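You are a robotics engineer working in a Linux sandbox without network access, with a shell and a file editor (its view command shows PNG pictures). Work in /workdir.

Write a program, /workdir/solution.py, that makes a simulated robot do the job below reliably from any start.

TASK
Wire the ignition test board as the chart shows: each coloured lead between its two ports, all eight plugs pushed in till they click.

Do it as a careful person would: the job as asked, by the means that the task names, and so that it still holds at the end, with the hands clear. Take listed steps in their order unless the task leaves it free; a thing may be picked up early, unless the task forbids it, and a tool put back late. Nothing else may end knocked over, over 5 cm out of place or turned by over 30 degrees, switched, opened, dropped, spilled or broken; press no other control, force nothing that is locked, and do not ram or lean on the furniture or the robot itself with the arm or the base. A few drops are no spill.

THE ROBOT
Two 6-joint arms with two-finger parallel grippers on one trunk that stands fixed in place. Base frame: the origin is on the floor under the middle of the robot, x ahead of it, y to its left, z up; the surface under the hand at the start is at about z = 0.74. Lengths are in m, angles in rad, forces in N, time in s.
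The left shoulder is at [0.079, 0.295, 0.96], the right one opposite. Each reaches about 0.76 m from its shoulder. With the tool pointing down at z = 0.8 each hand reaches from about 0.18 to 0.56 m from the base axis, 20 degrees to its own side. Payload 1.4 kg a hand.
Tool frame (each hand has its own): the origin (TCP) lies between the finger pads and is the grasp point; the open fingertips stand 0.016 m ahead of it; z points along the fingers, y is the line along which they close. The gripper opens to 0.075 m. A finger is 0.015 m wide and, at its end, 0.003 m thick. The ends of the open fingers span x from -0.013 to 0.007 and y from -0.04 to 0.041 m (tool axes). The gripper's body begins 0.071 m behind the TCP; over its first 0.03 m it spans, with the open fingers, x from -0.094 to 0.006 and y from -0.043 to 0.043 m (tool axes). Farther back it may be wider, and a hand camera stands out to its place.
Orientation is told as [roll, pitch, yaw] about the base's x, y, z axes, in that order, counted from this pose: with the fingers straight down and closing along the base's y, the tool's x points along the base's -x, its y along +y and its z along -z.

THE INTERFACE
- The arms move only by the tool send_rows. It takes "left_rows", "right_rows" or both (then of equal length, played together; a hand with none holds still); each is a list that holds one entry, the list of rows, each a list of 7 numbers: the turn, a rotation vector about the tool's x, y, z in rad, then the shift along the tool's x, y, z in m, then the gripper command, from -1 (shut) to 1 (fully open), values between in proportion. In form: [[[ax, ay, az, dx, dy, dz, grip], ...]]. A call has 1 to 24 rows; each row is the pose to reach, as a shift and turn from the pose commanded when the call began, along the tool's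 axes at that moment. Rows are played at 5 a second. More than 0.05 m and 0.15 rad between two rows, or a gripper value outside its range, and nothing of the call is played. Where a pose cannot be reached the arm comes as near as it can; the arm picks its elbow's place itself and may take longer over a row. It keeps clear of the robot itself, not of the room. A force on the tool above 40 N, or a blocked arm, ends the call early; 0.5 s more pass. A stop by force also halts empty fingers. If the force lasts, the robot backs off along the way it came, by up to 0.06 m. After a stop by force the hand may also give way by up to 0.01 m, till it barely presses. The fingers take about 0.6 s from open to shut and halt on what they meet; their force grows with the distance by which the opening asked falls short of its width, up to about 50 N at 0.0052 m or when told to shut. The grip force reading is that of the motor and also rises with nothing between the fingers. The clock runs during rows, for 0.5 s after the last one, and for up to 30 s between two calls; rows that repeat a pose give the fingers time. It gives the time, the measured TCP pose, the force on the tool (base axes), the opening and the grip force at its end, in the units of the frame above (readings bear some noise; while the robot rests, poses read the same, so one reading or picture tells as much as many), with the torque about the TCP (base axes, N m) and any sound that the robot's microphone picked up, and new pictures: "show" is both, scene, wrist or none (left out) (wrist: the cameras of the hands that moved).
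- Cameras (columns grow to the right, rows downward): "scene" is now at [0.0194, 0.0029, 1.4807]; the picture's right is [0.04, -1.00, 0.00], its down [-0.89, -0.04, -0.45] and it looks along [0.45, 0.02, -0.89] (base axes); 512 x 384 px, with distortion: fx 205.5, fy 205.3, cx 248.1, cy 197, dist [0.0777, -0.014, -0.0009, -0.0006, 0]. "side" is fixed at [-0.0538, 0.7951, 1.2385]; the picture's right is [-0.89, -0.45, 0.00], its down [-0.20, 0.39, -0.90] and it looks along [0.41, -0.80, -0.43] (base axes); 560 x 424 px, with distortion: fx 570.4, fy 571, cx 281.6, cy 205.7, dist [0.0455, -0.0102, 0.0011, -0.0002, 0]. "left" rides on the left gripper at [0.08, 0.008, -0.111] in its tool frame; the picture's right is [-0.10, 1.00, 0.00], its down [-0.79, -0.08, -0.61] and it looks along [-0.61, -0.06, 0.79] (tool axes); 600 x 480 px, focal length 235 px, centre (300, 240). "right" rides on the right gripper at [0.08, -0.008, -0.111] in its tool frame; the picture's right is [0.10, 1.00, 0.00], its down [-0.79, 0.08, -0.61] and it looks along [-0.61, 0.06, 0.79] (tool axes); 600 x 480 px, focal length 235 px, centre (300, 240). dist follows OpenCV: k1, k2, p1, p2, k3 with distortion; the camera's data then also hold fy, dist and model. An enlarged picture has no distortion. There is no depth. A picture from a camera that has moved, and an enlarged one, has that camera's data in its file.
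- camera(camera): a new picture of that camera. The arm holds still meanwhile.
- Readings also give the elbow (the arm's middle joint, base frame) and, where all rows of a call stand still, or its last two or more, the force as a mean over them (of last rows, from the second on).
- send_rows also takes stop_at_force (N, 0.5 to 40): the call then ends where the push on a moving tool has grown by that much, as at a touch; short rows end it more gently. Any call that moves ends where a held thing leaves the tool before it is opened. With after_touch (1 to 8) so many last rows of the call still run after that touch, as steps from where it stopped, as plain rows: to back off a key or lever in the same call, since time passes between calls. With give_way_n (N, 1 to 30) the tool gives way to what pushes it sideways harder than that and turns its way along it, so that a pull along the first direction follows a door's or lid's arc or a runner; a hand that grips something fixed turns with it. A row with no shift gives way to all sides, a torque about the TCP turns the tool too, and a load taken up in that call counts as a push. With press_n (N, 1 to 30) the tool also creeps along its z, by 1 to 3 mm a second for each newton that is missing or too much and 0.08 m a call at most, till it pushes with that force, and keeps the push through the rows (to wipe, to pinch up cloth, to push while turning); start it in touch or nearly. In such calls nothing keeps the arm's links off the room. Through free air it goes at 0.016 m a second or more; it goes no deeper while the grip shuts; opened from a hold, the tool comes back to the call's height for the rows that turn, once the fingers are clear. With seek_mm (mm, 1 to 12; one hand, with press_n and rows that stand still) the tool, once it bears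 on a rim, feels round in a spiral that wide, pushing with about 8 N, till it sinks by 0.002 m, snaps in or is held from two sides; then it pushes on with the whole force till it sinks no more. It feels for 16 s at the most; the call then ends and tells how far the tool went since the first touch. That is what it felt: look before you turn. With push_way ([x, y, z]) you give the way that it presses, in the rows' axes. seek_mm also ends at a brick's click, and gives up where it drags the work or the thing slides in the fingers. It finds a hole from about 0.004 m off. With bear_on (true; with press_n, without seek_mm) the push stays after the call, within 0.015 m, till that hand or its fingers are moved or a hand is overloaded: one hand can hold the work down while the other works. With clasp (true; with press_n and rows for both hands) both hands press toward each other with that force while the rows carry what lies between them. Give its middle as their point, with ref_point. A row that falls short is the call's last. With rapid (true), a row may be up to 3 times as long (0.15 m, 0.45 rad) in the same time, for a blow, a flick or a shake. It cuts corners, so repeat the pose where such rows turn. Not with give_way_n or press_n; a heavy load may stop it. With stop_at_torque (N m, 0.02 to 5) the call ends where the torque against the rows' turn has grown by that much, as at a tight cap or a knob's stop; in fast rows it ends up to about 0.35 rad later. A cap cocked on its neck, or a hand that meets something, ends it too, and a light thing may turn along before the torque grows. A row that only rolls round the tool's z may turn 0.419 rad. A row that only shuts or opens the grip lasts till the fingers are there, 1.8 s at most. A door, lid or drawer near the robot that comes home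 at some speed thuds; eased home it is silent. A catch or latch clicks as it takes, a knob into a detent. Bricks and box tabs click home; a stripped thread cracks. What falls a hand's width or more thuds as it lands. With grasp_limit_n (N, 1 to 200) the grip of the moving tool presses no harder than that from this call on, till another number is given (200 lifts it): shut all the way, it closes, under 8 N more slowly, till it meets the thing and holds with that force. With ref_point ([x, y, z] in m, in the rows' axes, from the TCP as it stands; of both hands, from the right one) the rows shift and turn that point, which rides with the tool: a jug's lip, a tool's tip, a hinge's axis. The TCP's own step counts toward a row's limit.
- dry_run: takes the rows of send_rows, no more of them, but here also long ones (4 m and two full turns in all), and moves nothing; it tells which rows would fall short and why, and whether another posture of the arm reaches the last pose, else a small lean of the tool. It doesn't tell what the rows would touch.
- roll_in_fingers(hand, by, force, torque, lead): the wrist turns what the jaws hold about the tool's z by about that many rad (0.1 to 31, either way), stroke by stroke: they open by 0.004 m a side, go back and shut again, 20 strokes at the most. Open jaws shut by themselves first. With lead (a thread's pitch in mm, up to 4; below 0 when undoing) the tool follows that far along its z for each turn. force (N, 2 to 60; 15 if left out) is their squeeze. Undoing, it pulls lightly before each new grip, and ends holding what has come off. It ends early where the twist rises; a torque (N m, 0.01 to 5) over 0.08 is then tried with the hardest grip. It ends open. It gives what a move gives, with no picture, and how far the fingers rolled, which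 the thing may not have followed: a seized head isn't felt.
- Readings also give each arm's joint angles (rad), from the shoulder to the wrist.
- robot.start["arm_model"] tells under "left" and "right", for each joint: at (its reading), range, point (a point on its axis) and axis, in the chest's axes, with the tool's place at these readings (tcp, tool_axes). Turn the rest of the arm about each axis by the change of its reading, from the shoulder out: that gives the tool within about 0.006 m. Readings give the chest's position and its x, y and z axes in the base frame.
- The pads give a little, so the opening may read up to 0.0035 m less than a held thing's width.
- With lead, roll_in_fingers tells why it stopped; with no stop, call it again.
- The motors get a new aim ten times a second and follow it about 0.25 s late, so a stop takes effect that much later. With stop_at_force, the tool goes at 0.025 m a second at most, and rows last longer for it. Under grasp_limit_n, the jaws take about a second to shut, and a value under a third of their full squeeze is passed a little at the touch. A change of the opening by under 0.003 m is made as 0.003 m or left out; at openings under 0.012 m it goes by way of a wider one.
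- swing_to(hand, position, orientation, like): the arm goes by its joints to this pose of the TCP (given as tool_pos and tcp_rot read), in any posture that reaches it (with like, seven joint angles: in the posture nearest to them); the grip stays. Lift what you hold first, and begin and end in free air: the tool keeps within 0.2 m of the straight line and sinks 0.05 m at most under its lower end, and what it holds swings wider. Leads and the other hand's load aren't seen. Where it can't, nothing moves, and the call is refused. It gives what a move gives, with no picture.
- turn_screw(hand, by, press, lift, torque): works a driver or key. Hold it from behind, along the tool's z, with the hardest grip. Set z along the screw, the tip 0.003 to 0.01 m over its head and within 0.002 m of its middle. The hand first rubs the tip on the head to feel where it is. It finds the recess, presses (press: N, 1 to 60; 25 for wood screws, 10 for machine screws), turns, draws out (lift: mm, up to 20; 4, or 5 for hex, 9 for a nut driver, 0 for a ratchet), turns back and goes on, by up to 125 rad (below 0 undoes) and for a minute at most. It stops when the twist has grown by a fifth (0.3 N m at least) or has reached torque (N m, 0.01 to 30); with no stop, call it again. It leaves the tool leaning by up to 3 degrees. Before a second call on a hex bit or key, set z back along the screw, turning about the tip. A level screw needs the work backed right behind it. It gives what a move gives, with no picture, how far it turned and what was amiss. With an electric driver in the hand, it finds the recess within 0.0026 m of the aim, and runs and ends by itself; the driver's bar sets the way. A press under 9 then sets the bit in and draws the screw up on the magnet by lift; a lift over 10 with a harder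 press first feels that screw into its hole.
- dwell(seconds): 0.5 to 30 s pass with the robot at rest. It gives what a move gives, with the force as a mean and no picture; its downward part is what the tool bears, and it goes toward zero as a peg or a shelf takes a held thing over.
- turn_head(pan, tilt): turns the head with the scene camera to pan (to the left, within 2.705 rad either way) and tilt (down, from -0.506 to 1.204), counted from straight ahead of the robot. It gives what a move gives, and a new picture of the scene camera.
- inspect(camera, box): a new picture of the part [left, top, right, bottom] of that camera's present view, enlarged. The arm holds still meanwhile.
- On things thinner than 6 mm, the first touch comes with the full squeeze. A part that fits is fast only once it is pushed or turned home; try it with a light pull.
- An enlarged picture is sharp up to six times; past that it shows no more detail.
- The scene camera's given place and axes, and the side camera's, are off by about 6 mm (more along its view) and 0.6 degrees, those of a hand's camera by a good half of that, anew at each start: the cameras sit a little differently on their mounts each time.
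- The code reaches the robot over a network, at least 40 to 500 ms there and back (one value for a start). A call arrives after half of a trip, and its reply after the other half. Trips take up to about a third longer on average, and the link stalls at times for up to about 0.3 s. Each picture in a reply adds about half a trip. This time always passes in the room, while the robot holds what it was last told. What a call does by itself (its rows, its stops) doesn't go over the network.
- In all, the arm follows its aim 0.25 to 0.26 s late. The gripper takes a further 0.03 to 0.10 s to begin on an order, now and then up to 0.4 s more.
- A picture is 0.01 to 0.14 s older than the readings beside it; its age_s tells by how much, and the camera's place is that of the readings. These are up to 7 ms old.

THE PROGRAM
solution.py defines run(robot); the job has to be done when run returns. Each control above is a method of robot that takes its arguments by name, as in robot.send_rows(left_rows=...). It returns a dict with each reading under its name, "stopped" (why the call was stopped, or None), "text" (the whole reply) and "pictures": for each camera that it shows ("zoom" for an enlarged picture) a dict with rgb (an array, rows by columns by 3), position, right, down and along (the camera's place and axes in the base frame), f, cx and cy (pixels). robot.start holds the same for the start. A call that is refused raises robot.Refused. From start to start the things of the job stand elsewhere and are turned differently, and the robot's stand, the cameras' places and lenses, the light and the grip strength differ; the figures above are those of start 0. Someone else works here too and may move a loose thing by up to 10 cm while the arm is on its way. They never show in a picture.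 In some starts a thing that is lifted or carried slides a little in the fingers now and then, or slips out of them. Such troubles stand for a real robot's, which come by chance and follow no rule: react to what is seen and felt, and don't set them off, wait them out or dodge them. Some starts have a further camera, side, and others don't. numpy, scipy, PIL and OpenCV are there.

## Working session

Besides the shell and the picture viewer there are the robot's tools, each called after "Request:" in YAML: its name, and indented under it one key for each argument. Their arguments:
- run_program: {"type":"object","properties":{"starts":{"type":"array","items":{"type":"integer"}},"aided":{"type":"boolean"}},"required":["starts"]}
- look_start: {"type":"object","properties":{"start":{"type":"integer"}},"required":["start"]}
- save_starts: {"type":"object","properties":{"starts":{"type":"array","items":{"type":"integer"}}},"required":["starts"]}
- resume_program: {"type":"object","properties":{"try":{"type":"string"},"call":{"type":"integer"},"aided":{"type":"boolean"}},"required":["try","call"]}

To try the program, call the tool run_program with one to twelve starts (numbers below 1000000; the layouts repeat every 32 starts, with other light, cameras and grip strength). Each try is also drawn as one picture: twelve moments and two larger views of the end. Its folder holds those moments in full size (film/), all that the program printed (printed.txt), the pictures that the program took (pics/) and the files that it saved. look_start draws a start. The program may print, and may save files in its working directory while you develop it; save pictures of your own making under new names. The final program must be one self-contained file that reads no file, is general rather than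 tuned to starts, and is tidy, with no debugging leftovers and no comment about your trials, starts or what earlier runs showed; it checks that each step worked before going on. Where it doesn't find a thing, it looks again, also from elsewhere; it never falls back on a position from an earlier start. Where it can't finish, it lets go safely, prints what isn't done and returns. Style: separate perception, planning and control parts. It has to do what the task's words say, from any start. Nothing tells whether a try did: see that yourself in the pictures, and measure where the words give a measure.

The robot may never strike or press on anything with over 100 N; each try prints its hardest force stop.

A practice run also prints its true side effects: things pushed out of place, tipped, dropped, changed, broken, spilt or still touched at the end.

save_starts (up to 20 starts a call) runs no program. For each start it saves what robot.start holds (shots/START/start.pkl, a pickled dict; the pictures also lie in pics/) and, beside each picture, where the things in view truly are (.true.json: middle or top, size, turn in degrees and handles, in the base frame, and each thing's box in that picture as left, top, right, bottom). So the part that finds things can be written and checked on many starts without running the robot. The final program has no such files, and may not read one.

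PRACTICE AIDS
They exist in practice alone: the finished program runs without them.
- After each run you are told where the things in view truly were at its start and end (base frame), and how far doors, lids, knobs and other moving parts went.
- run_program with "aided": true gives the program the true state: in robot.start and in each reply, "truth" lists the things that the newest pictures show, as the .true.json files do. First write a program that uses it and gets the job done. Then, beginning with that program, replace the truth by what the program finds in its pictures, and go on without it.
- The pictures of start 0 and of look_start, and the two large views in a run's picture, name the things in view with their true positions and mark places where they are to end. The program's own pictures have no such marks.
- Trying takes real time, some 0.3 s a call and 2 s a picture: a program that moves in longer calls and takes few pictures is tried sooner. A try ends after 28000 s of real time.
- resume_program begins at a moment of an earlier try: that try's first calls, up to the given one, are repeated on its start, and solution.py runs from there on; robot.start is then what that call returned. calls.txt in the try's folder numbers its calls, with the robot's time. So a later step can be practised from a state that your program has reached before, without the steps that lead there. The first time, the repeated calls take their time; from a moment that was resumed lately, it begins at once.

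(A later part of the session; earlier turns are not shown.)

View /workdir/runs/004_start0/pics/004_zoom.png

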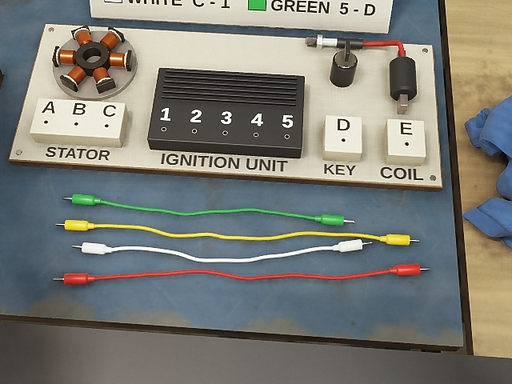

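View /workdir/runs/004_start0/pics/007_zoom.png

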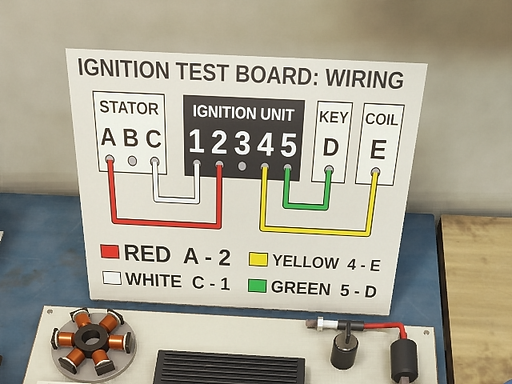

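View /workdir/runs/004_start0/pics/009_left.png

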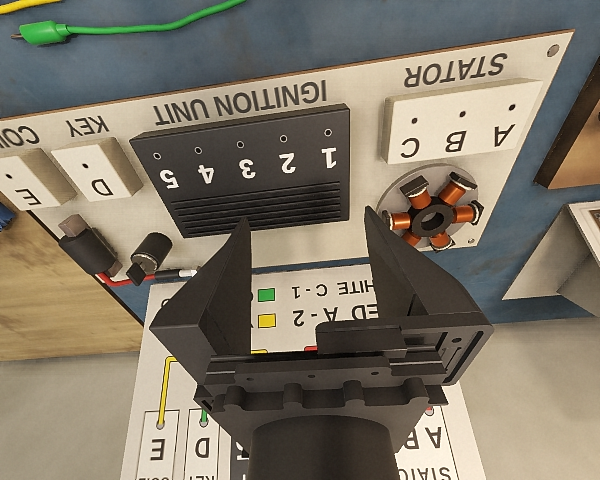

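View /workdir/runs/004_start0/pics/010_zoom.png

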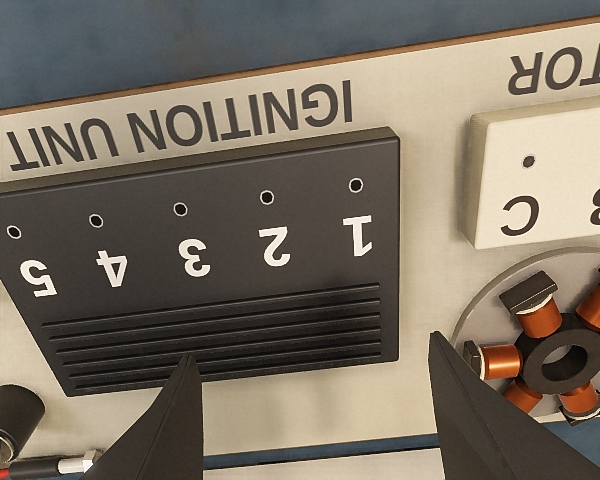

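View /workdir/runs/004_start0/pics/014_zoom.png

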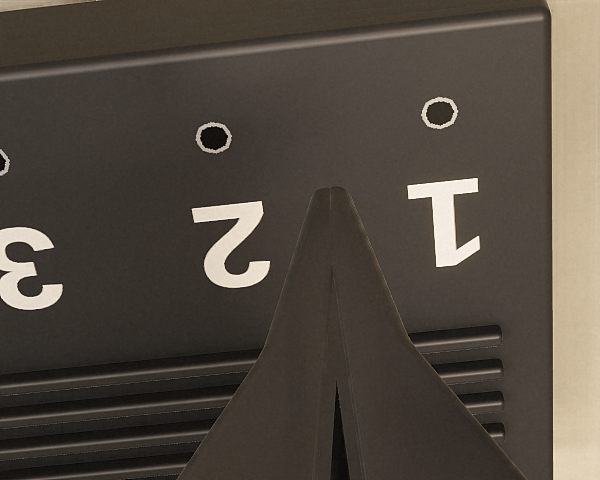

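```bash
cd /workdir/dev && cat > kin.py <<'EOF'
import numpy as np
from scipy.spatial.transform import Rotation as Rot
R0=np.diag([-1.,1.,-1.])
def rpy2R(rpy): return Rot.from_euler('xyz',rpy).as_matrix()@R0
def R2rpy(R): return Rot.from_matrix(R@R0.T).as_euler('xyz')
def rv(v): return Rot.from_rotvec(np.asarray(v,float)).as_matrix()
def unrv(R): return Rot.from_matrix(R).as_rotvec()
def unit(v): v=np.asarray(v,float); return v/np.linalg.norm(v)
J=[0,1,3,4,5,6]
def rodr(a,t):
    K=np.array([[0,-a[2],a[1]],[a[2],0,-a[0]],[-a[1],a[0],0]])
    return np.eye(3)+np.sin(t)*K+(1-np.cos(t))*K@K
class Kin:
    def __init__(s,m,chest):
        s.at=np.array(m['at'])[J]; s.rng=np.array(m['range'])[J]
        s.pt=np.array(m['point'])[J]+chest; s.ax=np.array([unit(m['axis'][j]) for j in J])
        s.tcp=np.array(m['tcp'])+chest; s.R=Rot.from_matrix(np.array(m['tool_axes']).T).as_matrix()
    def fk(s,q,full=False):
        R=np.eye(3);t=np.zeros(3);P=[];A=[]
        for i in range(6):
            P.append(R@s.pt[i]+t);A.append(R@s.ax[i])
            Ri=rodr(s.ax[i],q[i]-s.at[i]); t=R@(s.pt[i]-Ri@s.pt[i])+t; R=R@Ri
        p=R@s.tcp+t
        if full: return p,R@s.R,np.array(P),np.array(A)
        return p,R@s.R
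    def ik(s,p,R,q0,lim=True):
        q=np.array(q0,float)
        for it in range(60):
            pp,RR,P,A=s.fk(q,True)
            e=np.r_[p-pp,0.2*unrv(R@RR.T)]
            if np.linalg.norm(e)<1e-5: break
            Jm=np.vstack([np.cross(A,pp-P).T,0.2*A.T])
            dq=np.linalg.solve(Jm.T@Jm+1e-4*np.eye(6),Jm.T@e)
            dq*=min(1,0.4/np.abs(dq).max())
            q=q+dq
            if lim: q=np.clip(q,s.rng[:,0],s.rng[:,1])
        return q,np.linalg.norm(e)
    def margin(s,q): return np.minimum(q-s.rng[:,0],s.rng[:,1]-q)
EOF
cat > t1.py <<'EOF'
from kin import *
import pickle
d=pickle.load(open('../shots/0/start.pkl','rb'))
K={h:Kin(d['arm_model'][h],np.array([0,0,0.96])) for h in ['left','right']}
log=pickle.load(open('../runs/004_start0/log.pkl','rb'))
for tag,r in log:
    if 'left_tool_pos' in r:
        q=np.array(r['left_joint angles'])[J]; p,R=K['left'].fk(q); print(tag,p-r['left_tool_pos'],R2rpy(R)-r['left_tcp_rot'])
np.set_printoptions(precision=2,suppress=True,linewidth=200)
def frame(pin,up,a):
    # pin direction in tool frame = (cos a,0,sin a); 'up' = world dir of tool-frame (sin a,0,-cos a)
    e1=unit(pin); e2=unit(up); y=np.cross(e1,e2)
    T=np.array([[np.cos(a),0,np.sin(a)],[np.sin(a),0,-np.cos(a)]]); ty=np.cross(T[0],T[1])
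    return np.c_[e1,e2,y]@np.vstack([T,ty])
a=np.radians(35)
print('pick')
for h,sg in [('left',1),('right',-1)]:
  for x in [0.22,0.33,0.47]:
    for y in ([0.06,0.2,0.38] if h=='left' else [0.02,-0.15,-0.3]):
      out=[]
      for yaw in [-40,0,40]:
        an=np.radians(90*sg+yaw)
        R=frame([np.cos(an),np.sin(an),0],[0,0,1],a)
        q,e=K[h].ik(np.array([x,y,0.746]),R,K[h].at)
        out.append('%s m%.2f e%.3f'%(q,K[h].margin(q).min(),e))
      print(h,x,y,' | '.join(out))
print('insert')
for h,sg in [('left',1),('right',-1)]:
  for x in [0.42,0.53]:
    for y in ([0.28,0.1,-0.05,-0.18] if h=='left' else [0.14,0,-0.15,-0.3]):
      out=[]
      for yaw in [-40,0,40]:
        an=np.radians(180+yaw)
        R=frame([0,0,-1],[np.cos(an),np.sin(an),0],a)
        q,e=K[h].ik(np.array([x,y,0.79]),R,K[h].at)
        out.append('%s m%.2f e%.3f'%(q,K[h].margin(q).min(),e))
      print(h,x,y,' | '.join(out))
print(R)
EOF
python3 t1.py
```

```text
swingL [ 9.52097796e-05 -1.22792640e-04 -7.47830050e-05] [-2.56026596e-04  5.33357207e-06  9.98421298e-05]
swingR [ 2.96380115e-05 -6.21026571e-05 -2.65572554e-04] [-2.42020770e-04 -1.68325455e-07  2.09988360e-03]
head [ 2.96380115e-05 -1.62102657e-04 -2.65572554e-04] [-2.42020770e-04 -1.68325455e-07  2.09988360e-03]
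swingL [0.0002376  0.00071657 0.00020627] [ 0.00115063 -0.00168174  0.00012602]
rows [ 0.00034729 -0.00021685  0.00015119] [-0.00034103  0.00063428  0.00011066]
dwell [-0.0002183  -0.00046524  0.00036974] [-0.00108763  0.00035991  0.00011943]
pick
left 0.22 0.06 [ 1.35  0.89  1.84  0.81  2.04 -0.82] m0.72 e0.000 | [ 1.16  1.08  1.44  1.19  1.8  -0.34] m0.34 e0.000 | [0.95 1.14 1.31 1.29 1.53 0.06] m0.24 e0.000
left 0.22 0.2 [ 1.21  0.64  2.5   0.33  2.09 -0.97] m0.56 e0.000 | [ 0.97  0.78  2.14  0.74  1.9  -0.52] m0.79 e0.000 | [ 0.69  0.87  1.94  0.93  1.68 -0.15] m0.60 e0.000
left 0.22 0.38 [ 0.26  0.97  3.05 -1.32  2.12 -2.06] m0.00 e0.064 | [ 0.31  0.58  2.73  0.05  2.15 -1.2 ] m0.33 e0.000 | [ 0.08  0.71  2.32  0.57  1.99 -0.69] m0.73 e0.000
left 0.33 0.06 [ 1.07  0.95  1.68  0.76  2.13 -1.12] m0.78 e0.000 | [ 0.94  1.27  1.02  1.36  1.91 -0.54] m0.17 e0.000 | [ 0.77  1.6   0.29  1.54  1.63 -0.09] m0.00 e0.096
left 0.33 0.2 [ 0.82  0.68  2.32  0.23  2.18 -1.42] m0.64 e0.000 | [ 0.71  0.91  1.8   0.86  2.02 -0.76] m0.67 e0.000 | [ 0.52  1.09  1.41  1.21  1.77 -0.3 ] m0.32 e0.000
left 0.33 0.38 [ 0.11  0.6   2.82 -0.65  2.07 -2.06] m0.00 e0.039 | [ 0.19  0.69  2.3   0.28  2.17 -1.34] m0.72 e0.000 | [ 0.06  0.92  1.79  0.88  2.   -0.72] m0.65 e0.000
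left 0.47 0.06 [ 0.81  1.17  1.2   0.85  2.18 -1.44] m0.62 e0.000 | [ 0.74  1.52  0.43  1.4   2.01 -0.76] m0.13 e0.058 | [ 0.61  1.5   0.43  1.38  1.73 -0.24] m0.16 e0.098
left 0.47 0.2 [ 0.55  0.87  1.86  0.31  2.17 -1.75] m0.31 e0.000 | [ 0.51  1.25  1.04  1.19  2.09 -0.97] m0.35 e0.000 | [ 0.39  1.52  0.43  1.45  1.84 -0.42] m0.08 e0.096
left 0.47 0.38 [ 0.07  0.73  2.24 -0.22  2.05 -2.06] m0.00 e0.049 | [ 0.12  0.98  1.61  0.64  2.18 -1.42] m0.64 e0.000 | [ 0.04  1.46  0.6   1.51  2.01 -0.73] m0.02 e0.000
right 0.22 0.02 [1.04 1.52 0.49 1.54 1.47 0.14] m0.00 e0.060 | [ 1.23  1.42  0.72  1.54  1.76 -0.28] m0.00 e0.016 | [ 1.39  1.11  1.35  1.1   2.03 -0.78] m0.43 e0.000
right 0.22 -0.15 [ 0.8   0.95  1.76  1.05  1.61 -0.06] m0.49 e0.000 | [ 1.05  0.87  1.92  0.9   1.86 -0.44] m0.64 e0.000 | [ 1.28  0.71  2.28  0.51  2.07 -0.9 ] m0.77 e0.000
right 0.22 -0.3 [ 0.39  0.76  2.21  0.73  1.84 -0.4 ] m0.81 e0.000 | [ 0.69  0.65  2.5   0.41  2.03 -0.78] m0.55 e0.000 | [ 0.93  0.58  2.91 -0.19  2.16 -1.29] m0.14 e0.000
right 0.33 0.02 [ 0.87  1.68  0.1   1.54  1.57 -0.  ] m0.00 e0.079 | [ 1.03  1.69  0.11  1.54  1.87 -0.47] m0.00 e0.049 | [ 1.16  1.19  1.16  1.09  2.11 -1.03] m0.45 e0.000
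right 0.33 -0.15 [ 0.62  1.19  1.2   1.34  1.72 -0.21] m0.19 e0.000 | [ 0.81  1.01  1.58  1.02  1.98 -0.67] m0.52 e0.000 | [ 0.93  0.76  2.12  0.42  2.16 -1.29] m0.77 e0.000
right 0.33 -0.3 [ 0.28  0.97  1.68  1.01  1.9  -0.51] m0.52 e0.000 | [ 0.45  0.77  2.12  0.55  2.11 -1.03] m0.93 e0.000 | [ 0.5   0.59  2.66 -0.24  2.17 -1.81] m0.24 e0.000
right 0.47 0.02 [ 0.71  1.68  0.03  1.54  1.67 -0.15] m0.00 e0.113 | [ 0.84  1.7   0.03  1.54  1.97 -0.69] m0.00 e0.077 | [ 0.91  1.66  0.16  1.44  2.17 -1.32] m0.09 e0.005
right 0.47 -0.15 [ 0.47  1.51  0.43  1.42  1.8  -0.35] m0.12 e0.095 | [ 0.6   1.44  0.65  1.43  2.06 -0.87] m0.10 e0.000 | [ 0.66  0.95  1.67  0.49  2.18 -1.62] m0.44 e0.000
right 0.47 -0.3 [ 0.2   1.66  0.2   1.54  1.94 -0.58] m0.00 e0.042 | [ 0.31  1.06  1.43  0.86  2.15 -1.2 ] m0.68 e0.000 | [ 0.3   0.76  2.13 -0.01  2.13 -2.05] m0.01 e0.000
insert
left 0.42 0.28 [-0.18  0.39  2.54 -0.53  0.89 -0.61] m0.51 e0.000 | [ 0.08  0.38  2.71 -0.91  1.64  0.05] m0.34 e0.000 | [ 0.32  0.41  2.47 -0.38  2.34  0.75] m0.58 e0.000
left 0.42 0.1 [ 0.44  0.47  2.49 -0.76  1.36 -0.15] m0.57 e0.000 | [ 0.68  0.49  2.4  -0.58  2.11  0.43] m0.66 e0.000 | [0.78 0.69 1.85 0.47 2.52 1.41] m0.58 e0.000
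left 0.42 -0.05 [ 0.79  0.66  2.09 -0.57  1.65  0.05] m0.97 e0.000 | [ 0.95  0.75  1.82 -0.12  2.3   0.68] m0.81 e0.000 | [0.99 1.23 0.79 1.29 2.52 1.78] m0.25 e0.000
left 0.42 -0.18 [ 0.98  0.93  1.53 -0.26  1.8   0.16] m1.13 e0.000 | [1.09 1.16 0.99 0.41 2.38 0.84] m0.72 e0.000 | [1.1  1.53 0.18 1.51 2.5  1.79] m0.03 e0.072
left 0.53 0.28 [-0.13  0.64  2.06 -0.33  0.92 -0.56] m0.89 e0.000 | [ 0.06  0.59  2.24 -0.65  1.62  0.03] m0.81 e0.000 | [ 0.23  0.66  2.   -0.23  2.29  0.66] m0.82 e0.000
left 0.53 0.1 [ 0.32  0.69  2.01 -0.49  1.27 -0.22] m1.04 e0.000 | [ 0.51  0.71  1.98 -0.44  1.98  0.31] m1.08 e0.000 | [0.61 0.92 1.44 0.44 2.48 1.14] m0.62 e0.000
left 0.53 -0.05 [ 0.63  0.88  1.64 -0.34  1.51 -0.04] m1.18 e0.000 | [ 0.77  0.96  1.42 -0.04  2.18  0.51] m0.93 e0.000 | [0.83 1.61 0.03 1.38 2.53 1.45] m0.00 e0.025
left 0.53 -0.18 [0.82 1.2  0.98 0.   1.67 0.07] m0.86 e0.000 | [0.93 1.64 0.03 0.74 2.28 0.64] m0.00 e0.015 | [0.95 1.61 0.03 1.36 2.52 1.53] m0.00 e0.109
right 0.42 0.14 [1.07 1.41 0.43 1.37 2.51 1.83] m0.17 e0.043 | [1.06 1.   1.31 0.22 2.36 0.79] m0.74 e0.000 | [ 0.93  0.84  1.73 -0.37  1.76  0.13] m1.17 e0.000
right 0.42 0 [0.93 0.99 1.27 0.97 2.53 1.68] m0.38 e0.000 | [ 0.88  0.65  2.04 -0.29  2.25  0.6 ] m0.85 e0.000 | [ 0.69  0.59  2.25 -0.66  1.57 -0.  ] m0.80 e0.000
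right 0.42 -0.15 [0.68 0.58 2.07 0.22 2.5  1.24] m0.60 e0.000 | [ 0.54  0.44  2.53 -0.71  2.01  0.33] m0.52 e0.000 | [ 0.28  0.43  2.56 -0.76  1.23 -0.25] m0.50 e0.000
right 0.42 -0.3 [ 0.25  0.4   2.51 -0.46  2.3   0.68] m0.54 e0.000 | [ 0.    0.37  2.72 -0.91  1.57  0.  ] m0.34 e0.000 | [-0.25  0.4   2.51 -0.46  0.84 -0.68] m0.54 e0.000
right 0.53 0.14 [0.92 1.61 0.03 1.37 2.52 1.51] m0.00 e0.083 | [0.89 1.28 0.77 0.36 2.26 0.61] m0.73 e0.000 | [ 0.76  1.07  1.25 -0.13  1.62  0.04] m0.99 e0.000
right 0.53 0 [0.77 1.3  0.66 1.04 2.52 1.39] m0.50 e0.000 | [ 0.7   0.86  1.65 -0.2   2.12  0.45] m0.98 e0.000 | [ 0.54  0.8   1.8  -0.41  1.44 -0.09] m1.12 e0.000
right 0.53 -0.15 [0.52 0.81 1.65 0.22 2.45 1.  ] m0.66 e0.000 | [ 0.4   0.65  2.09 -0.53  1.89  0.24] m0.96 e0.000 | [ 0.2   0.66  2.07 -0.49  1.17 -0.3 ] m0.98 e0.000
right 0.53 -0.3 [ 0.18  0.65  2.03 -0.28  2.26  0.61] m0.85 e0.000 | [ 0.    0.59  2.24 -0.65  1.57 -0.  ] m0.81 e0.000 | [-0.18  0.65  2.03 -0.28  0.89 -0.61] m0.85 e0.000
[[-0.44 -0.64  0.63]
 [-0.37  0.77  0.53]
 [-0.82  0.   -0.57]]
```

```bash
cd /workdir/dev && cat > base.py <<'EOF'

def frame(pin,up,a):
    e1=unit(pin); e2=np.asarray(up,float); e2=unit(e2-e1*(e1@e2)); y=np.cross(e1,e2)
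    T=np.array([[np.cos(a),0,np.sin(a)],[np.sin(a),0,-np.cos(a)]]); ty=np.cross(T[0],T[1])
    return np.c_[e1,e2,y]@np.vstack([T,ty])
LOG=[]
class Arm:
    def __init__(s,robot,h):
        s.robot=robot; s.h=h; st=robot.start
        s.K=Kin(MODEL[h],np.array([0,0,0.96])); s.r=st; s.grip=1.0
        if h+'_tool_pos' in st: s.p,s.R=s.pose()
    def pose(s): return np.array(s.r[s.h+'_tool_pos']),rpy2R(s.r[s.h+'_tcp_rot'])
    def q(s): return np.array(s.r[s.h+'_joint angles'])[J]
    def note(s,tag,r):
        if s.h+'_tool_pos' in r: s.r=r
        LOG.append(dict(tag=tag,h=s.h,p=s.p.copy(),R=s.R.copy(),grip=s.grip,r=r,read={k:v for k,v in s.r.items() if k not in('pictures','text','arm_model')}))
        return r
    def swing(s,p,R,tag='swing'):
        r=s.robot.swing_to(hand=s.h,position=[float(v) for v in p],orientation=[float(v) for v in R2rpy(R)])
        s.p=np.array(p,float); s.R=R; return s.note(tag,r)
    def path(s,poses,tag='path',**kw):
        rows=[[*map(float,unrv(s.R.T@R)),*map(float,s.R.T@(np.array(p)-s.p)),float(s.grip)] for p,R in poses]
        r=s.robot.send_rows(**{s.h+'_rows':[rows]},**kw)
        s.p=np.array(poses[-1][0],float); s.R=poses[-1][1]
        return s.note(tag,r)
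    def move(s,p,R=None,step=0.03,astep=0.12,tag='move',hold=0,**kw):
        R=s.R if R is None else R; p=np.array(p,float); w=unrv(s.R.T@R)
        n=max(1,int(np.ceil(max(np.linalg.norm(p-s.p)/step,np.linalg.norm(w)/astep))))
        poses=[(s.p+(p-s.p)*i/n,s.R@rv(w*i/n)) for i in range(1,n+1)]+[(p,R)]*hold
        for i in range(0,len(poses),24): r=s.path(poses[i:i+24],tag,**kw)
        return r
    def cam(s,tag='cam'): return s.note(tag,s.robot.camera(camera=s.h))
    def zoom(s,box,tag='zoom',camera=None): return s.note(tag,s.robot.inspect(camera=camera or s.h,box=box))
    def setgrip(s,w,**kw):
        s.grip=float(np.clip(w/0.075*2-1,-1,1)); return s.path([(s.p,s.R)],'grip',**kw)
def dump():
    import pickle; pickle.dump(LOG,open('log.pkl','wb'))
EOF
python3 - <<'EOF'
import pickle
d=pickle.load(open('../shots/0/start.pkl','rb'))
open('model.py','w').write('\nMODEL='+repr(d['arm_model'])+'\n')
EOF
cat > e1.py <<'EOF'
def run(robot):
    L=Arm(robot,'left'); Rr=Arm(robot,'right')
    L.swing([0.30,0.45,1.0],R0); Rr.swing([0.30,-0.42,1.0],R0)
    L.note('head',robot.turn_head(pan=0.08,tilt=1.1))
    for b in [[170,150,255,214],[230,150,315,214],[175,185,260,249],[235,185,320,249]]: L.zoom(b,'scene','scene')
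    for b in [[20,200,207,341],[140,150,340,300],[150,260,300,373]]: L.zoom(b,'side','side')
    for A,sg in [(L,1),(Rr,-1)]:
        ys=[0.2,0.05] if sg>0 else [-0.15,0.0]
        for y in ys:
            for x,z in [(0.44,0.86),(0.36,0.95)]:
                A.move([x,y,z],R0); A.cam(); A.zoom([150,60,450,300])
        A.move([0.38,ys[0],0.9],R0)
        a=np.radians(35)
        for y,yaw in ([(0.2,-10),(0.05,-25),(-0.05,-35)] if sg>0 else [(-0.15,10),(0.05,30)]):
            an=np.radians(180+yaw); R=frame([0,0,-1],[np.cos(an),np.sin(an),0],a)
            A.move([0.42,y,0.88],R); A.cam()
            A.move([0.42,y,0.83],R); A.cam(); A.zoom([150,60,450,300])
            A.move([0.42,y,0.88],R)
        for y in ([0.22,0.15] if sg>0 else [-0.15,-0.08]):
            R=frame([0,sg,0],[0,0,1],a)
            A.move([0.35,y,0.88],R); A.cam()
            A.move([0.35,y,0.80],R); A.cam(); A.zoom([150,60,450,300])
            A.move([0.35,y,0.88],R)
        A.move([0.30,0.45*sg,1.0],R0)
    dump()
EOF
cat kin.py model.py base.py e1.py > ../solution.py
```

```text
(no output)
```

Request:
run_program:
  starts: [0]
  aided: true

```text
start 0: the program ran to its end; ended at 114 s after 92 calls; force stops 0; side effects: none; picture: runs/005_start0/film.png
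truly, at the start (base frame, m): red lead middle [0.265, 0.031, 0.742]; red bullet plug middle [0.245, 0.229, 0.746], turned 7.0 degrees; red bullet plug middle [0.285, -0.167, 0.746], turned -174.0 degrees; white lead middle [0.289, 0.057, 0.743]; white bullet plug middle [0.285, 0.215, 0.746], turned 178.0 degrees; white bullet plug middle [0.311, -0.1, 0.746], turned 13.0 degrees; yellow lead middle [0.316, 0.042, 0.742]; yellow bullet plug middle [0.312, 0.241, 0.746], turned 155.0 degrees; yellow bullet plug middle [0.321, -0.156, 0.746], turned 179.0 degrees; green lead middle [0.344, 0.08, 0.742]; green bullet plug middle [0.347, 0.239, 0.746], turned 0.0 degrees; green bullet plug middle [0.341, -0.079, 0.746], turned 13.0 degrees; countershaft middle [0.45, 0.395, 0.795], turned 90.0 degrees; case dowel middle [0.34, 0.4, 0.754], turned 90.0 degrees; thrust washer middle [0.282, 0.4, 0.748], turned 90.0 degrees; shift drum middle [0.4, 0.445, 0.791], turned 90.0 degrees
truly, at the end (base frame, m): red lead middle [0.265, 0.031, 0.742]; red bullet plug middle [0.245, 0.229, 0.746], turned 7.0 degrees; red bullet plug middle [0.285, -0.167, 0.746], turned -174.0 degrees; white lead middle [0.289, 0.057, 0.743]; white bullet plug middle [0.285, 0.215, 0.746], turned 178.0 degrees; white bullet plug middle [0.311, -0.1, 0.746], turned 13.0 degrees; yellow lead middle [0.316, 0.042, 0.742]; yellow bullet plug middle [0.312, 0.241, 0.746], turned 155.0 degrees; yellow bullet plug middle [0.321, -0.156, 0.746], turned 179.0 degrees; green lead middle [0.344, 0.08, 0.742]; green bullet plug middle [0.347, 0.239, 0.746], turned 0.0 degrees; green bullet plug middle [0.341, -0.079, 0.746], turned 13.0 degrees; shift drum middle [0.4, 0.445, 0.791], turned 90.0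 degrees; case dowel middle [0.34, 0.45, 0.754], turned 90.0 degrees; thrust washer middle [0.282, 0.45, 0.748], turned 90.0 degrees; case dowel middle [0.34, 0.4, 0.754], turned 90.0 degrees
```

```bash
cd /workdir/dev; cat > sheet.py <<'EOF'
import sys,glob,os
from PIL import Image,ImageDraw
def sheet(files,out,cols=4,w=400):
    ims=[Image.open(f).convert('RGB') if isinstance(f,str) else Image.fromarray(f[1]) for f in files]
    h=int(w*0.8); rows=(len(ims)+cols-1)//cols
    W=Image.new('RGB',(cols*w,rows*h))
    for i,(f,im) in enumerate(zip(files,ims)):
        k=min(w/im.width,h/im.height); im=im.resize((int(im.width*k),int(im.height*k)),Image.LANCZOS)
        d=ImageDraw.Draw(im); t=os.path.basename(f) if isinstance(f,str) else f[0]
        d.rectangle([0,0,6*len(t)+6,13],fill=(0,0,0)); d.text((3,1),t,fill=(255,255,0))
        W.paste(im,((i%cols)*w,(i//cols)*h))
    W.save(out)
if __name__=='__main__':
    run=sys.argv[1]; cols=int(sys.argv[2]); w=int(sys.argv[3]); fs=[]
    d=glob.glob(f'/workdir/runs/{run}*')[0]
    for a in sys.argv[4:]:
        if '-' in a:
            lo,hi=map(int,a.split('-')); fs+=[f for f in sorted(glob.glob(d+'/pics/*.png')) if lo<=int(os.path.basename(f).split('_')[0])<=hi]
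        else: fs+=sorted(glob.glob(d+'/pics/%03d_*.png'%int(a)))
    sheet(fs,'/workdir/pics/sheet.png',cols,w); print(len(fs))
EOF
ls ../runs/005_start0/pics/*.png | xargs -n1 basename | tr '\n' ' '; python3 sheet.py 005 4 400 20-60
```

```text
000_left.png 000_right.png 000_scene.png 000_side.png 003_scene.png 004_zoom.png 005_zoom.png 006_zoom.png 007_zoom.png 008_zoom.png 009_zoom.png 010_zoom.png 013_left.png 014_zoom.png 016_left.png 017_zoom.png 020_left.png 021_zoom.png 023_left.png 024_zoom.png 028_left.png 030_left.png 032_zoom.png 035_left.png 038_left.png 039_zoom.png 042_left.png 045_left.png 046_zoom.png 050_left.png 052_left.png 053_zoom.png 057_left.png 059_left.png 060_zoom.png 065_right.png 066_zoom.png 069_right.png 070_zoom.png 072_right.png 073_zoom.png 076_right.png 077_zoom.png 081_right.png 083_right.png 084_zoom.png 088_right.png 090_right.png 091_zoom.png 095_right.png 097_right.png 098_zoom.png 102_right.png 104_right.png 105_zoom.png 19
```

View /workdir/pics/sheet.png

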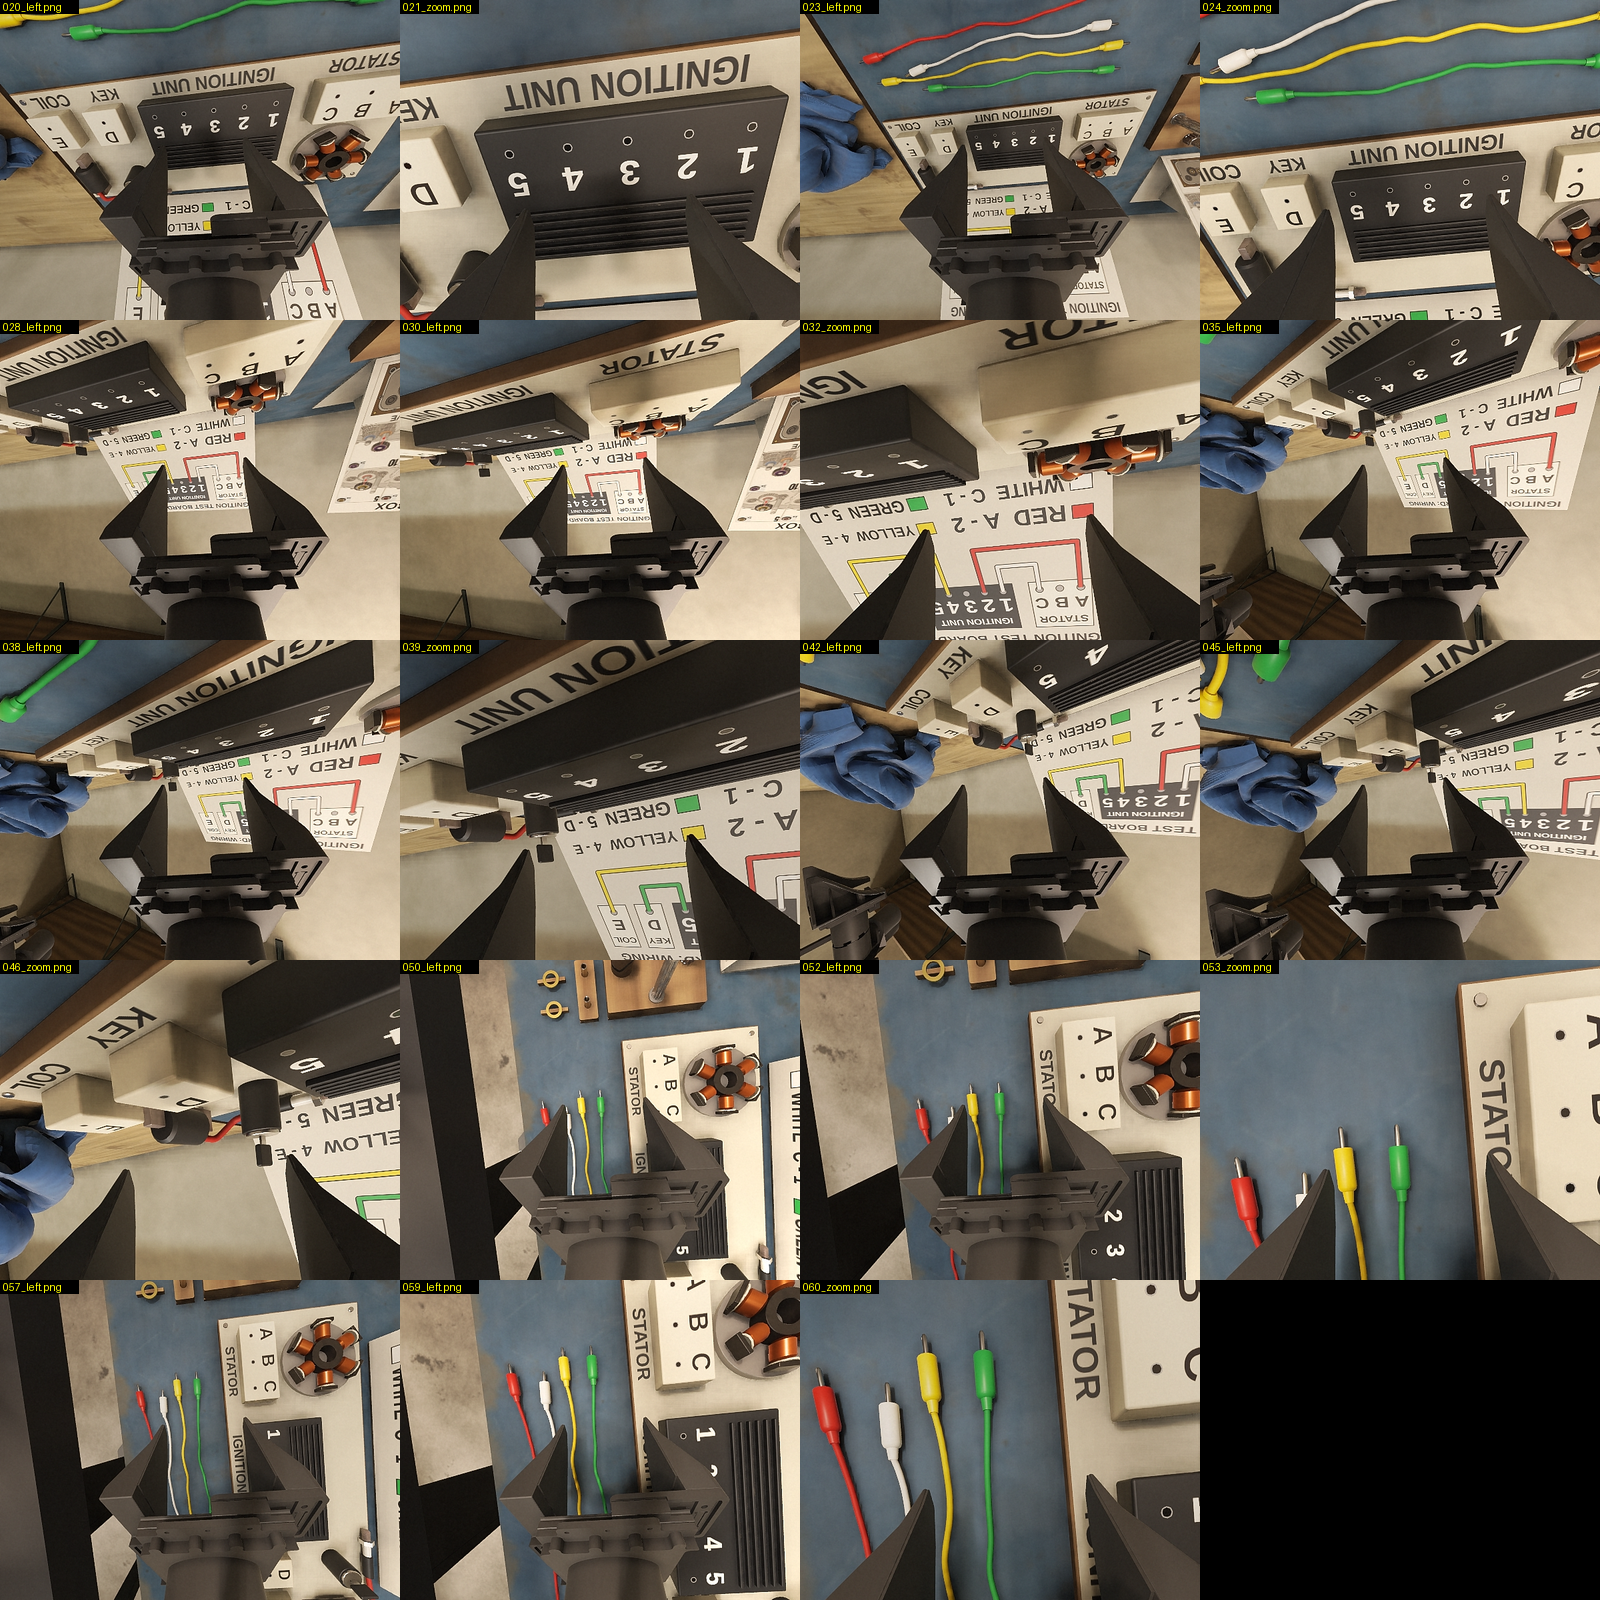

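```bash
cd /workdir/dev; cat > vis.py <<'EOF'
import numpy as np, cv2, pickle, glob
from kin import *
class Cam:
    def __init__(s,pic=None):
        if pic is None: return
        s.rgb=pic['rgb']; s.t=np.array(pic['position'],float)
        s.R=Rot.from_matrix(np.c_[pic['right'],pic['down'],pic['along']]).as_matrix()
        s.f=np.array([pic['f'],pic.get('fy',pic['f'])]); s.c=np.array([pic['cx'],pic['cy']]); s.dist=pic.get('dist')
    def moved(s,w,d):
        c=Cam(); c.__dict__.update(s.__dict__); c.R=rv(w)@s.R; c.t=s.t+d; return c
    def proj(s,X):
        Y=(np.asarray(X,float)-s.t)@s.R; u=Y[...,:2]/np.maximum(Y[...,2:],1e-3)
        if s.dist is not None:
            k1,k2,p1,p2,k3=s.dist; r2=(u**2).sum(-1,keepdims=True); x,y=u[...,:1],u[...,1:]
            u=u*(1+k1*r2+k2*r2**2+k3*r2**3)+np.concatenate([2*p1*x*y+p2*(r2+2*x*x),p1*(r2+2*y*y)+2*p2*x*y],-1)
        return u*s.f+s.c
    def ray(s,uv):
        u=(np.asarray(uv,float)-s.c)/s.f; return np.concatenate([u,np.ones_like(u[...,:1])],-1)@s.R.T
    def onz(s,uv,z):
        r=s.ray(uv); return s.t+r*((z-s.t[2])/r[...,2:])
    def ortho(s,x0,x1,y0,y1,z,res,off=0.0):
        xs=np.arange(x1,x0,-res); ys=np.arange(y1,y0,-res)
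        X=np.stack([*np.meshgrid(xs,ys,indexing='ij'),np.full((len(xs),len(ys)),z)],-1)
        uv=(s.proj(X)-off).astype(np.float32); return cv2.remap(s.rgb,uv[...,0],uv[...,1],cv2.INTER_LINEAR)
def load(run): return pickle.load(open(glob.glob(f'/workdir/runs/{run}*/log.pkl')[0],'rb'))
def pics(log): return [(i,e,Cam(list(e['r']['pictures'].values())[0])) for i,e in enumerate(log) if e['r'].get('pictures')]
EOF
cat > t2.py <<'EOF'
from vis import *
from sheet import sheet
log=load('005'); P=pics(log)
for i,e,c in P[:12]: print(i,e['tag'],c.rgb.shape,c.f,c.c,c.t)
print(log[3]['r']['truth'][:2] if isinstance(log[3]['r']['truth'],list) else log[3]['r']['truth'])
sheet([(str(i),c.rgb) for i,e,c in P[1:8]],'../pics/sheet.png',3,560)
EOF
python3 t2.py | cut -c1-600
```

```text
2 head (384, 512, 3) [205.5 205.3] [248.1 197. ] [0.0195 0.0054 1.4809]
3 scene (384, 512, 3) [1236.2 1236.2] [467.3 281.5] [0.0195 0.0054 1.4809]
4 scene (384, 512, 3) [1236.2 1236.2] [110.7 281.5] [0.0195 0.0054 1.4809]
5 scene (384, 512, 3) [1236.2 1236.2] [437.6  71.9] [0.0195 0.0054 1.4809]
6 scene (384, 512, 3) [1237.7 1237.7] [80.5 72. ] [0.0195 0.0054 1.4809]
7 side (420, 560, 3) [1706.9 1706.9] [778.9  17.2] [-0.0538  0.7951  1.2385]
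8 side (420, 560, 3) [1600.8 1600.8] [396.1 156. ] [-0.0538  0.7951  1.2385]
9 side (420, 560, 3) [2134.2 2134.2] [ 490.9 -202.4] [-0.0538  0.7951  1.2385]
11 cam (480, 600, 3) [234.9 234.9] [300. 240.] [0.3599 0.2077 0.973 ]
12 zoom (480, 600, 3) [469.9 469.9] [300. 360.] [0.3599 0.2077 0.973 ]
14 cam (480, 600, 3) [234.9 234.9] [300. 240.] [0.2823 0.2084 1.0594]
15 zoom (480, 600, 3) [469.9 469.9] [300. 360.] [0.2823 0.2084 1.0594]
[{'name': 'red lead', 'centre': [0.265, 0.031, 0.742], 'corners': [[0.248, 0.202, 0.746], [0.281, -0.14, 0.746], [0.281, -0.14, 0.746], [0.248, 0.202, 0.746]], 'top_z': 0.746}, {'name': 'red bullet plug', 'centre': [0.245, 0.229, 0.746], 'size': [0.012, 0.012, 0.04], 'yaw': 7.0, 'tilt': 90, 'foot_top_z': [0.74, 0.752]}]
```

View /workdir/pics/sheet.png

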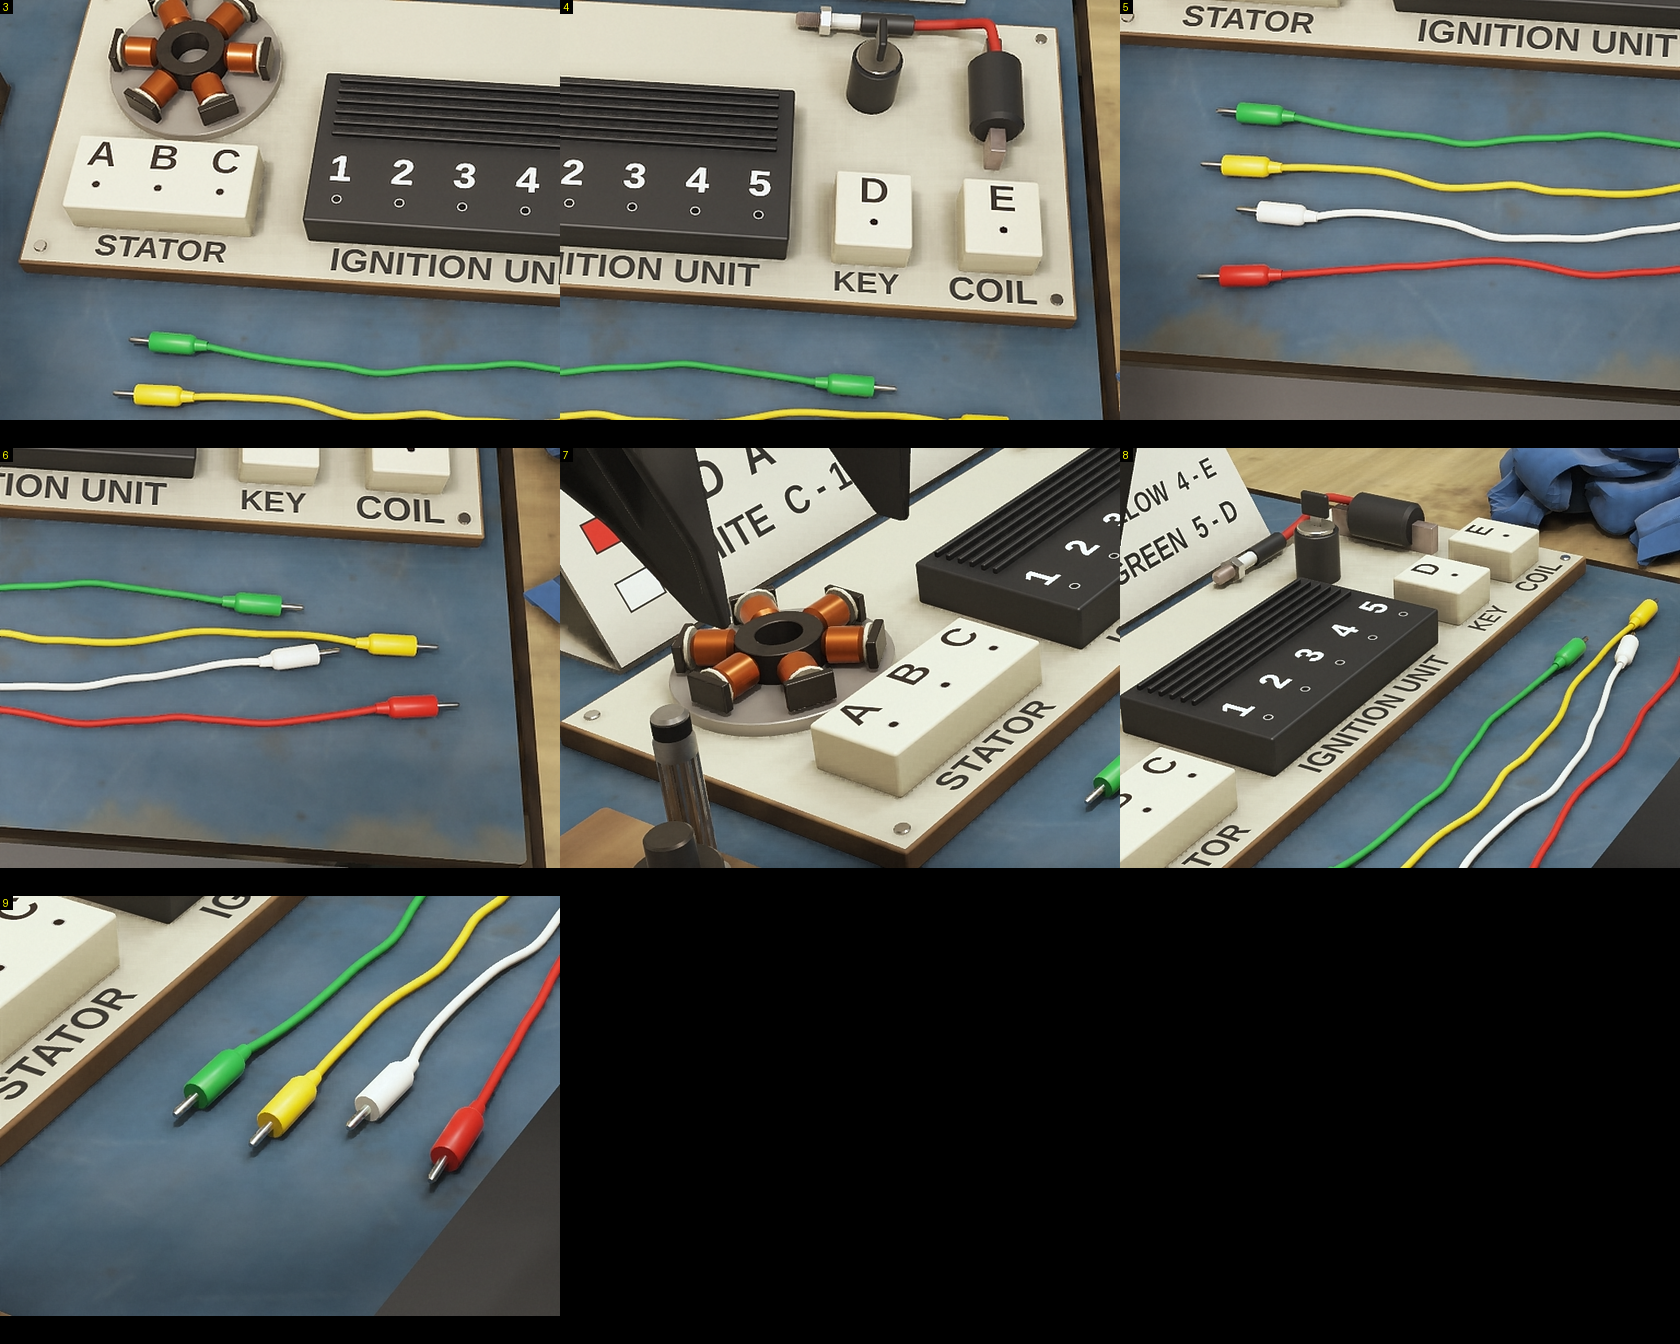

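```bash
cd /workdir/dev; cat > t3.py <<'EOF'
from vis import *
from scipy.optimize import least_squares
from sheet import sheet
np.set_printoptions(precision=4,suppress=True,linewidth=200)
log=load('005'); C={i:c for i,e,c in pics(log)}
k=512/560
obs=[]
def add(i,off,sc,d):
    for n,(u,v) in d.items(): obs.append((i,n,(np.array([u,v])+0.5-off)*sc))
add(3,(0,0),k,{'A':(96,184),'B':(158,188),'C':(220,191),'1':(336,199),'2':(399,203),'3':(462,206),'4':(525,210),'s1':(40,245)})
add(4,(560,0),k,{'2':(569,203),'3':(632,207),'4':(695,211),'5':(758,214),'D':(873,222),'E':(1003,229),'s2':(1057,299)})
add(7,(560,448),1,{'A':(894,724),'B':(945,685),'C':(993,647),'1':(1075,585),'2':(1114,555),'s1':(902,828)})
add(8,(1120,448),1,{'B':(1147,810),'C':(1192,775),'1':(1268,716),'2':(1305,688),'3':(1340,662),'4':(1372,637),'5':(1403,613),'D':(1454,574),'E':(1506,535),'s2':(1566,557),'gR':(1586,637)})
add(5,(1120,0),k,{'gL':(1217,111),'yL':(1201,164),'wL':(1237,209),'rL':(1198,275)})
add(6,(0,448),k,{'gR':(302,608),'yR':(437,649),'wR':(339,651),'rR':(457,705)})
add(9,(0,896),1,{'gL':(175,1115),'yL':(251,1147),'wL':(348,1129),'rL':(430,1181)})
T={}
for t in log[3]['r']['truth']+log[5]['r']['truth']+log[6]['r']['truth']:
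    if 'plug' in t['name']: T[t['name'][0]+('L' if t['centre'][1]>0 else 'R')]=np.array(t['centre'])
for n in list(T):
    pass
D={'rL':(0.248,0.202),'rR':(0.281,-0.14),'wL':(0.284,0.188),'wR':(0.305,-0.074),'yL':(0.313,0.214),'yR':(0.321,-0.129),'gL':(0.346,0.212),'gR':(0.341,-0.052)}
TIP={n:T[n]+0.02*unit(np.r_[T[n][:2]-D[n],0]) for n in T}
names=sorted({n for i,n,u in obs if n not in TIP})
def res(x):
    r=[]
    for i,n,u in obs:
        j=0 if i<7 else 6
        c=C[i].moved(x[j:j+3],x[j+3:j+6]); X=TIP[n] if n in TIP else x[12+3*names.index(n):][:3]
        r+=list((c.proj(X)-u)/0.7)
    return np.r_[r,x[0:3]/0.008,x[3:6]/0.006,x[6:9]/0.008,x[9:12]/0.006]
x0=np.r_[np.zeros(12),np.tile([0.42,0,0.77],len(names))]
s=least_squares(res,x0); print(s.cost,s.x[:12])
for n,X in zip(names,s.x[12:].reshape(-1,3)): print(n,X)
pickle.dump(s.x[:12],open('cams005.pkl','wb'))
c=C[5].moved(s.x[:3],s.x[3:6])
cv2.imwrite('../pics/sheet.png',cv2.resize(c.ortho(0.23,0.36,0.18,0.28,0.746,0.0001,0.5),None,fx=0.7,fy=0.7)[...,::-1])
EOF
python3 t3.py
```

```text
25.945300085075555 [ 0.0051  0.0003 -0.0051 -0.006  -0.0057 -0.0012 -0.0008  0.0038 -0.0002 -0.0025 -0.0033  0.0033]
1 [0.4332 0.1411 0.7821]
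2 [0.4334 0.1028 0.7818]
3 [0.4336 0.0646 0.7815]
4 [0.4338 0.0266 0.7814]
5 [ 0.4336 -0.0113  0.782 ]
A [0.4332 0.2884 0.7817]
B [0.4335 0.2503 0.7813]
C [0.4336 0.2121 0.7818]
D [ 0.4334 -0.0801  0.7818]
E [ 0.4338 -0.1575  0.7816]
s1 [0.4022 0.3238 0.7565]
s2 [ 0.4025 -0.194   0.7561]
```

```bash
cd /workdir/dev; cat > t4.py <<'EOF'
from vis import *
log=load('005'); C={i:c for i,e,c in pics(log)}
x=pickle.load(open('cams005.pkl','rb'))
cs=[C[i].moved(x[:3],x[3:6]) for i in (3,4,5,6)]
outs=[]
for z in (0.782,0.754):
    im=None
    for c in cs:
        o=c.ortho(0.4335-0.06,0.4335+0.20,0.065-0.3,0.065+0.3,z,0.0004,0.5)
        im=o if im is None else np.where(im.sum(-1,keepdims=True)>0,im,o)
    im=im.copy()
    for v in range(-28,30,2):
        u=int((0.3-v/100)/0.0004); cv2.line(im,(u,0),(u,8),(255,0,0),1); cv2.putText(im,str(v),(u-8,20),0,0.35,(255,0,0),1)
        for w in range(-6,20,2): cv2.circle(im,(u,int((0.2-w/100)/0.0004)),1,(255,0,255),-1)
    for v in range(-6,20,2):
        u=int((0.2-v/100)/0.0004); cv2.putText(im,str(v),(2,u+4),0,0.35,(255,0,0),1)
    outs.append(im)
cv2.imwrite('../pics/sheet.png',np.vstack(outs)[...,::-1])
EOF
python3 t4.py
```

```text
(no output)
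```

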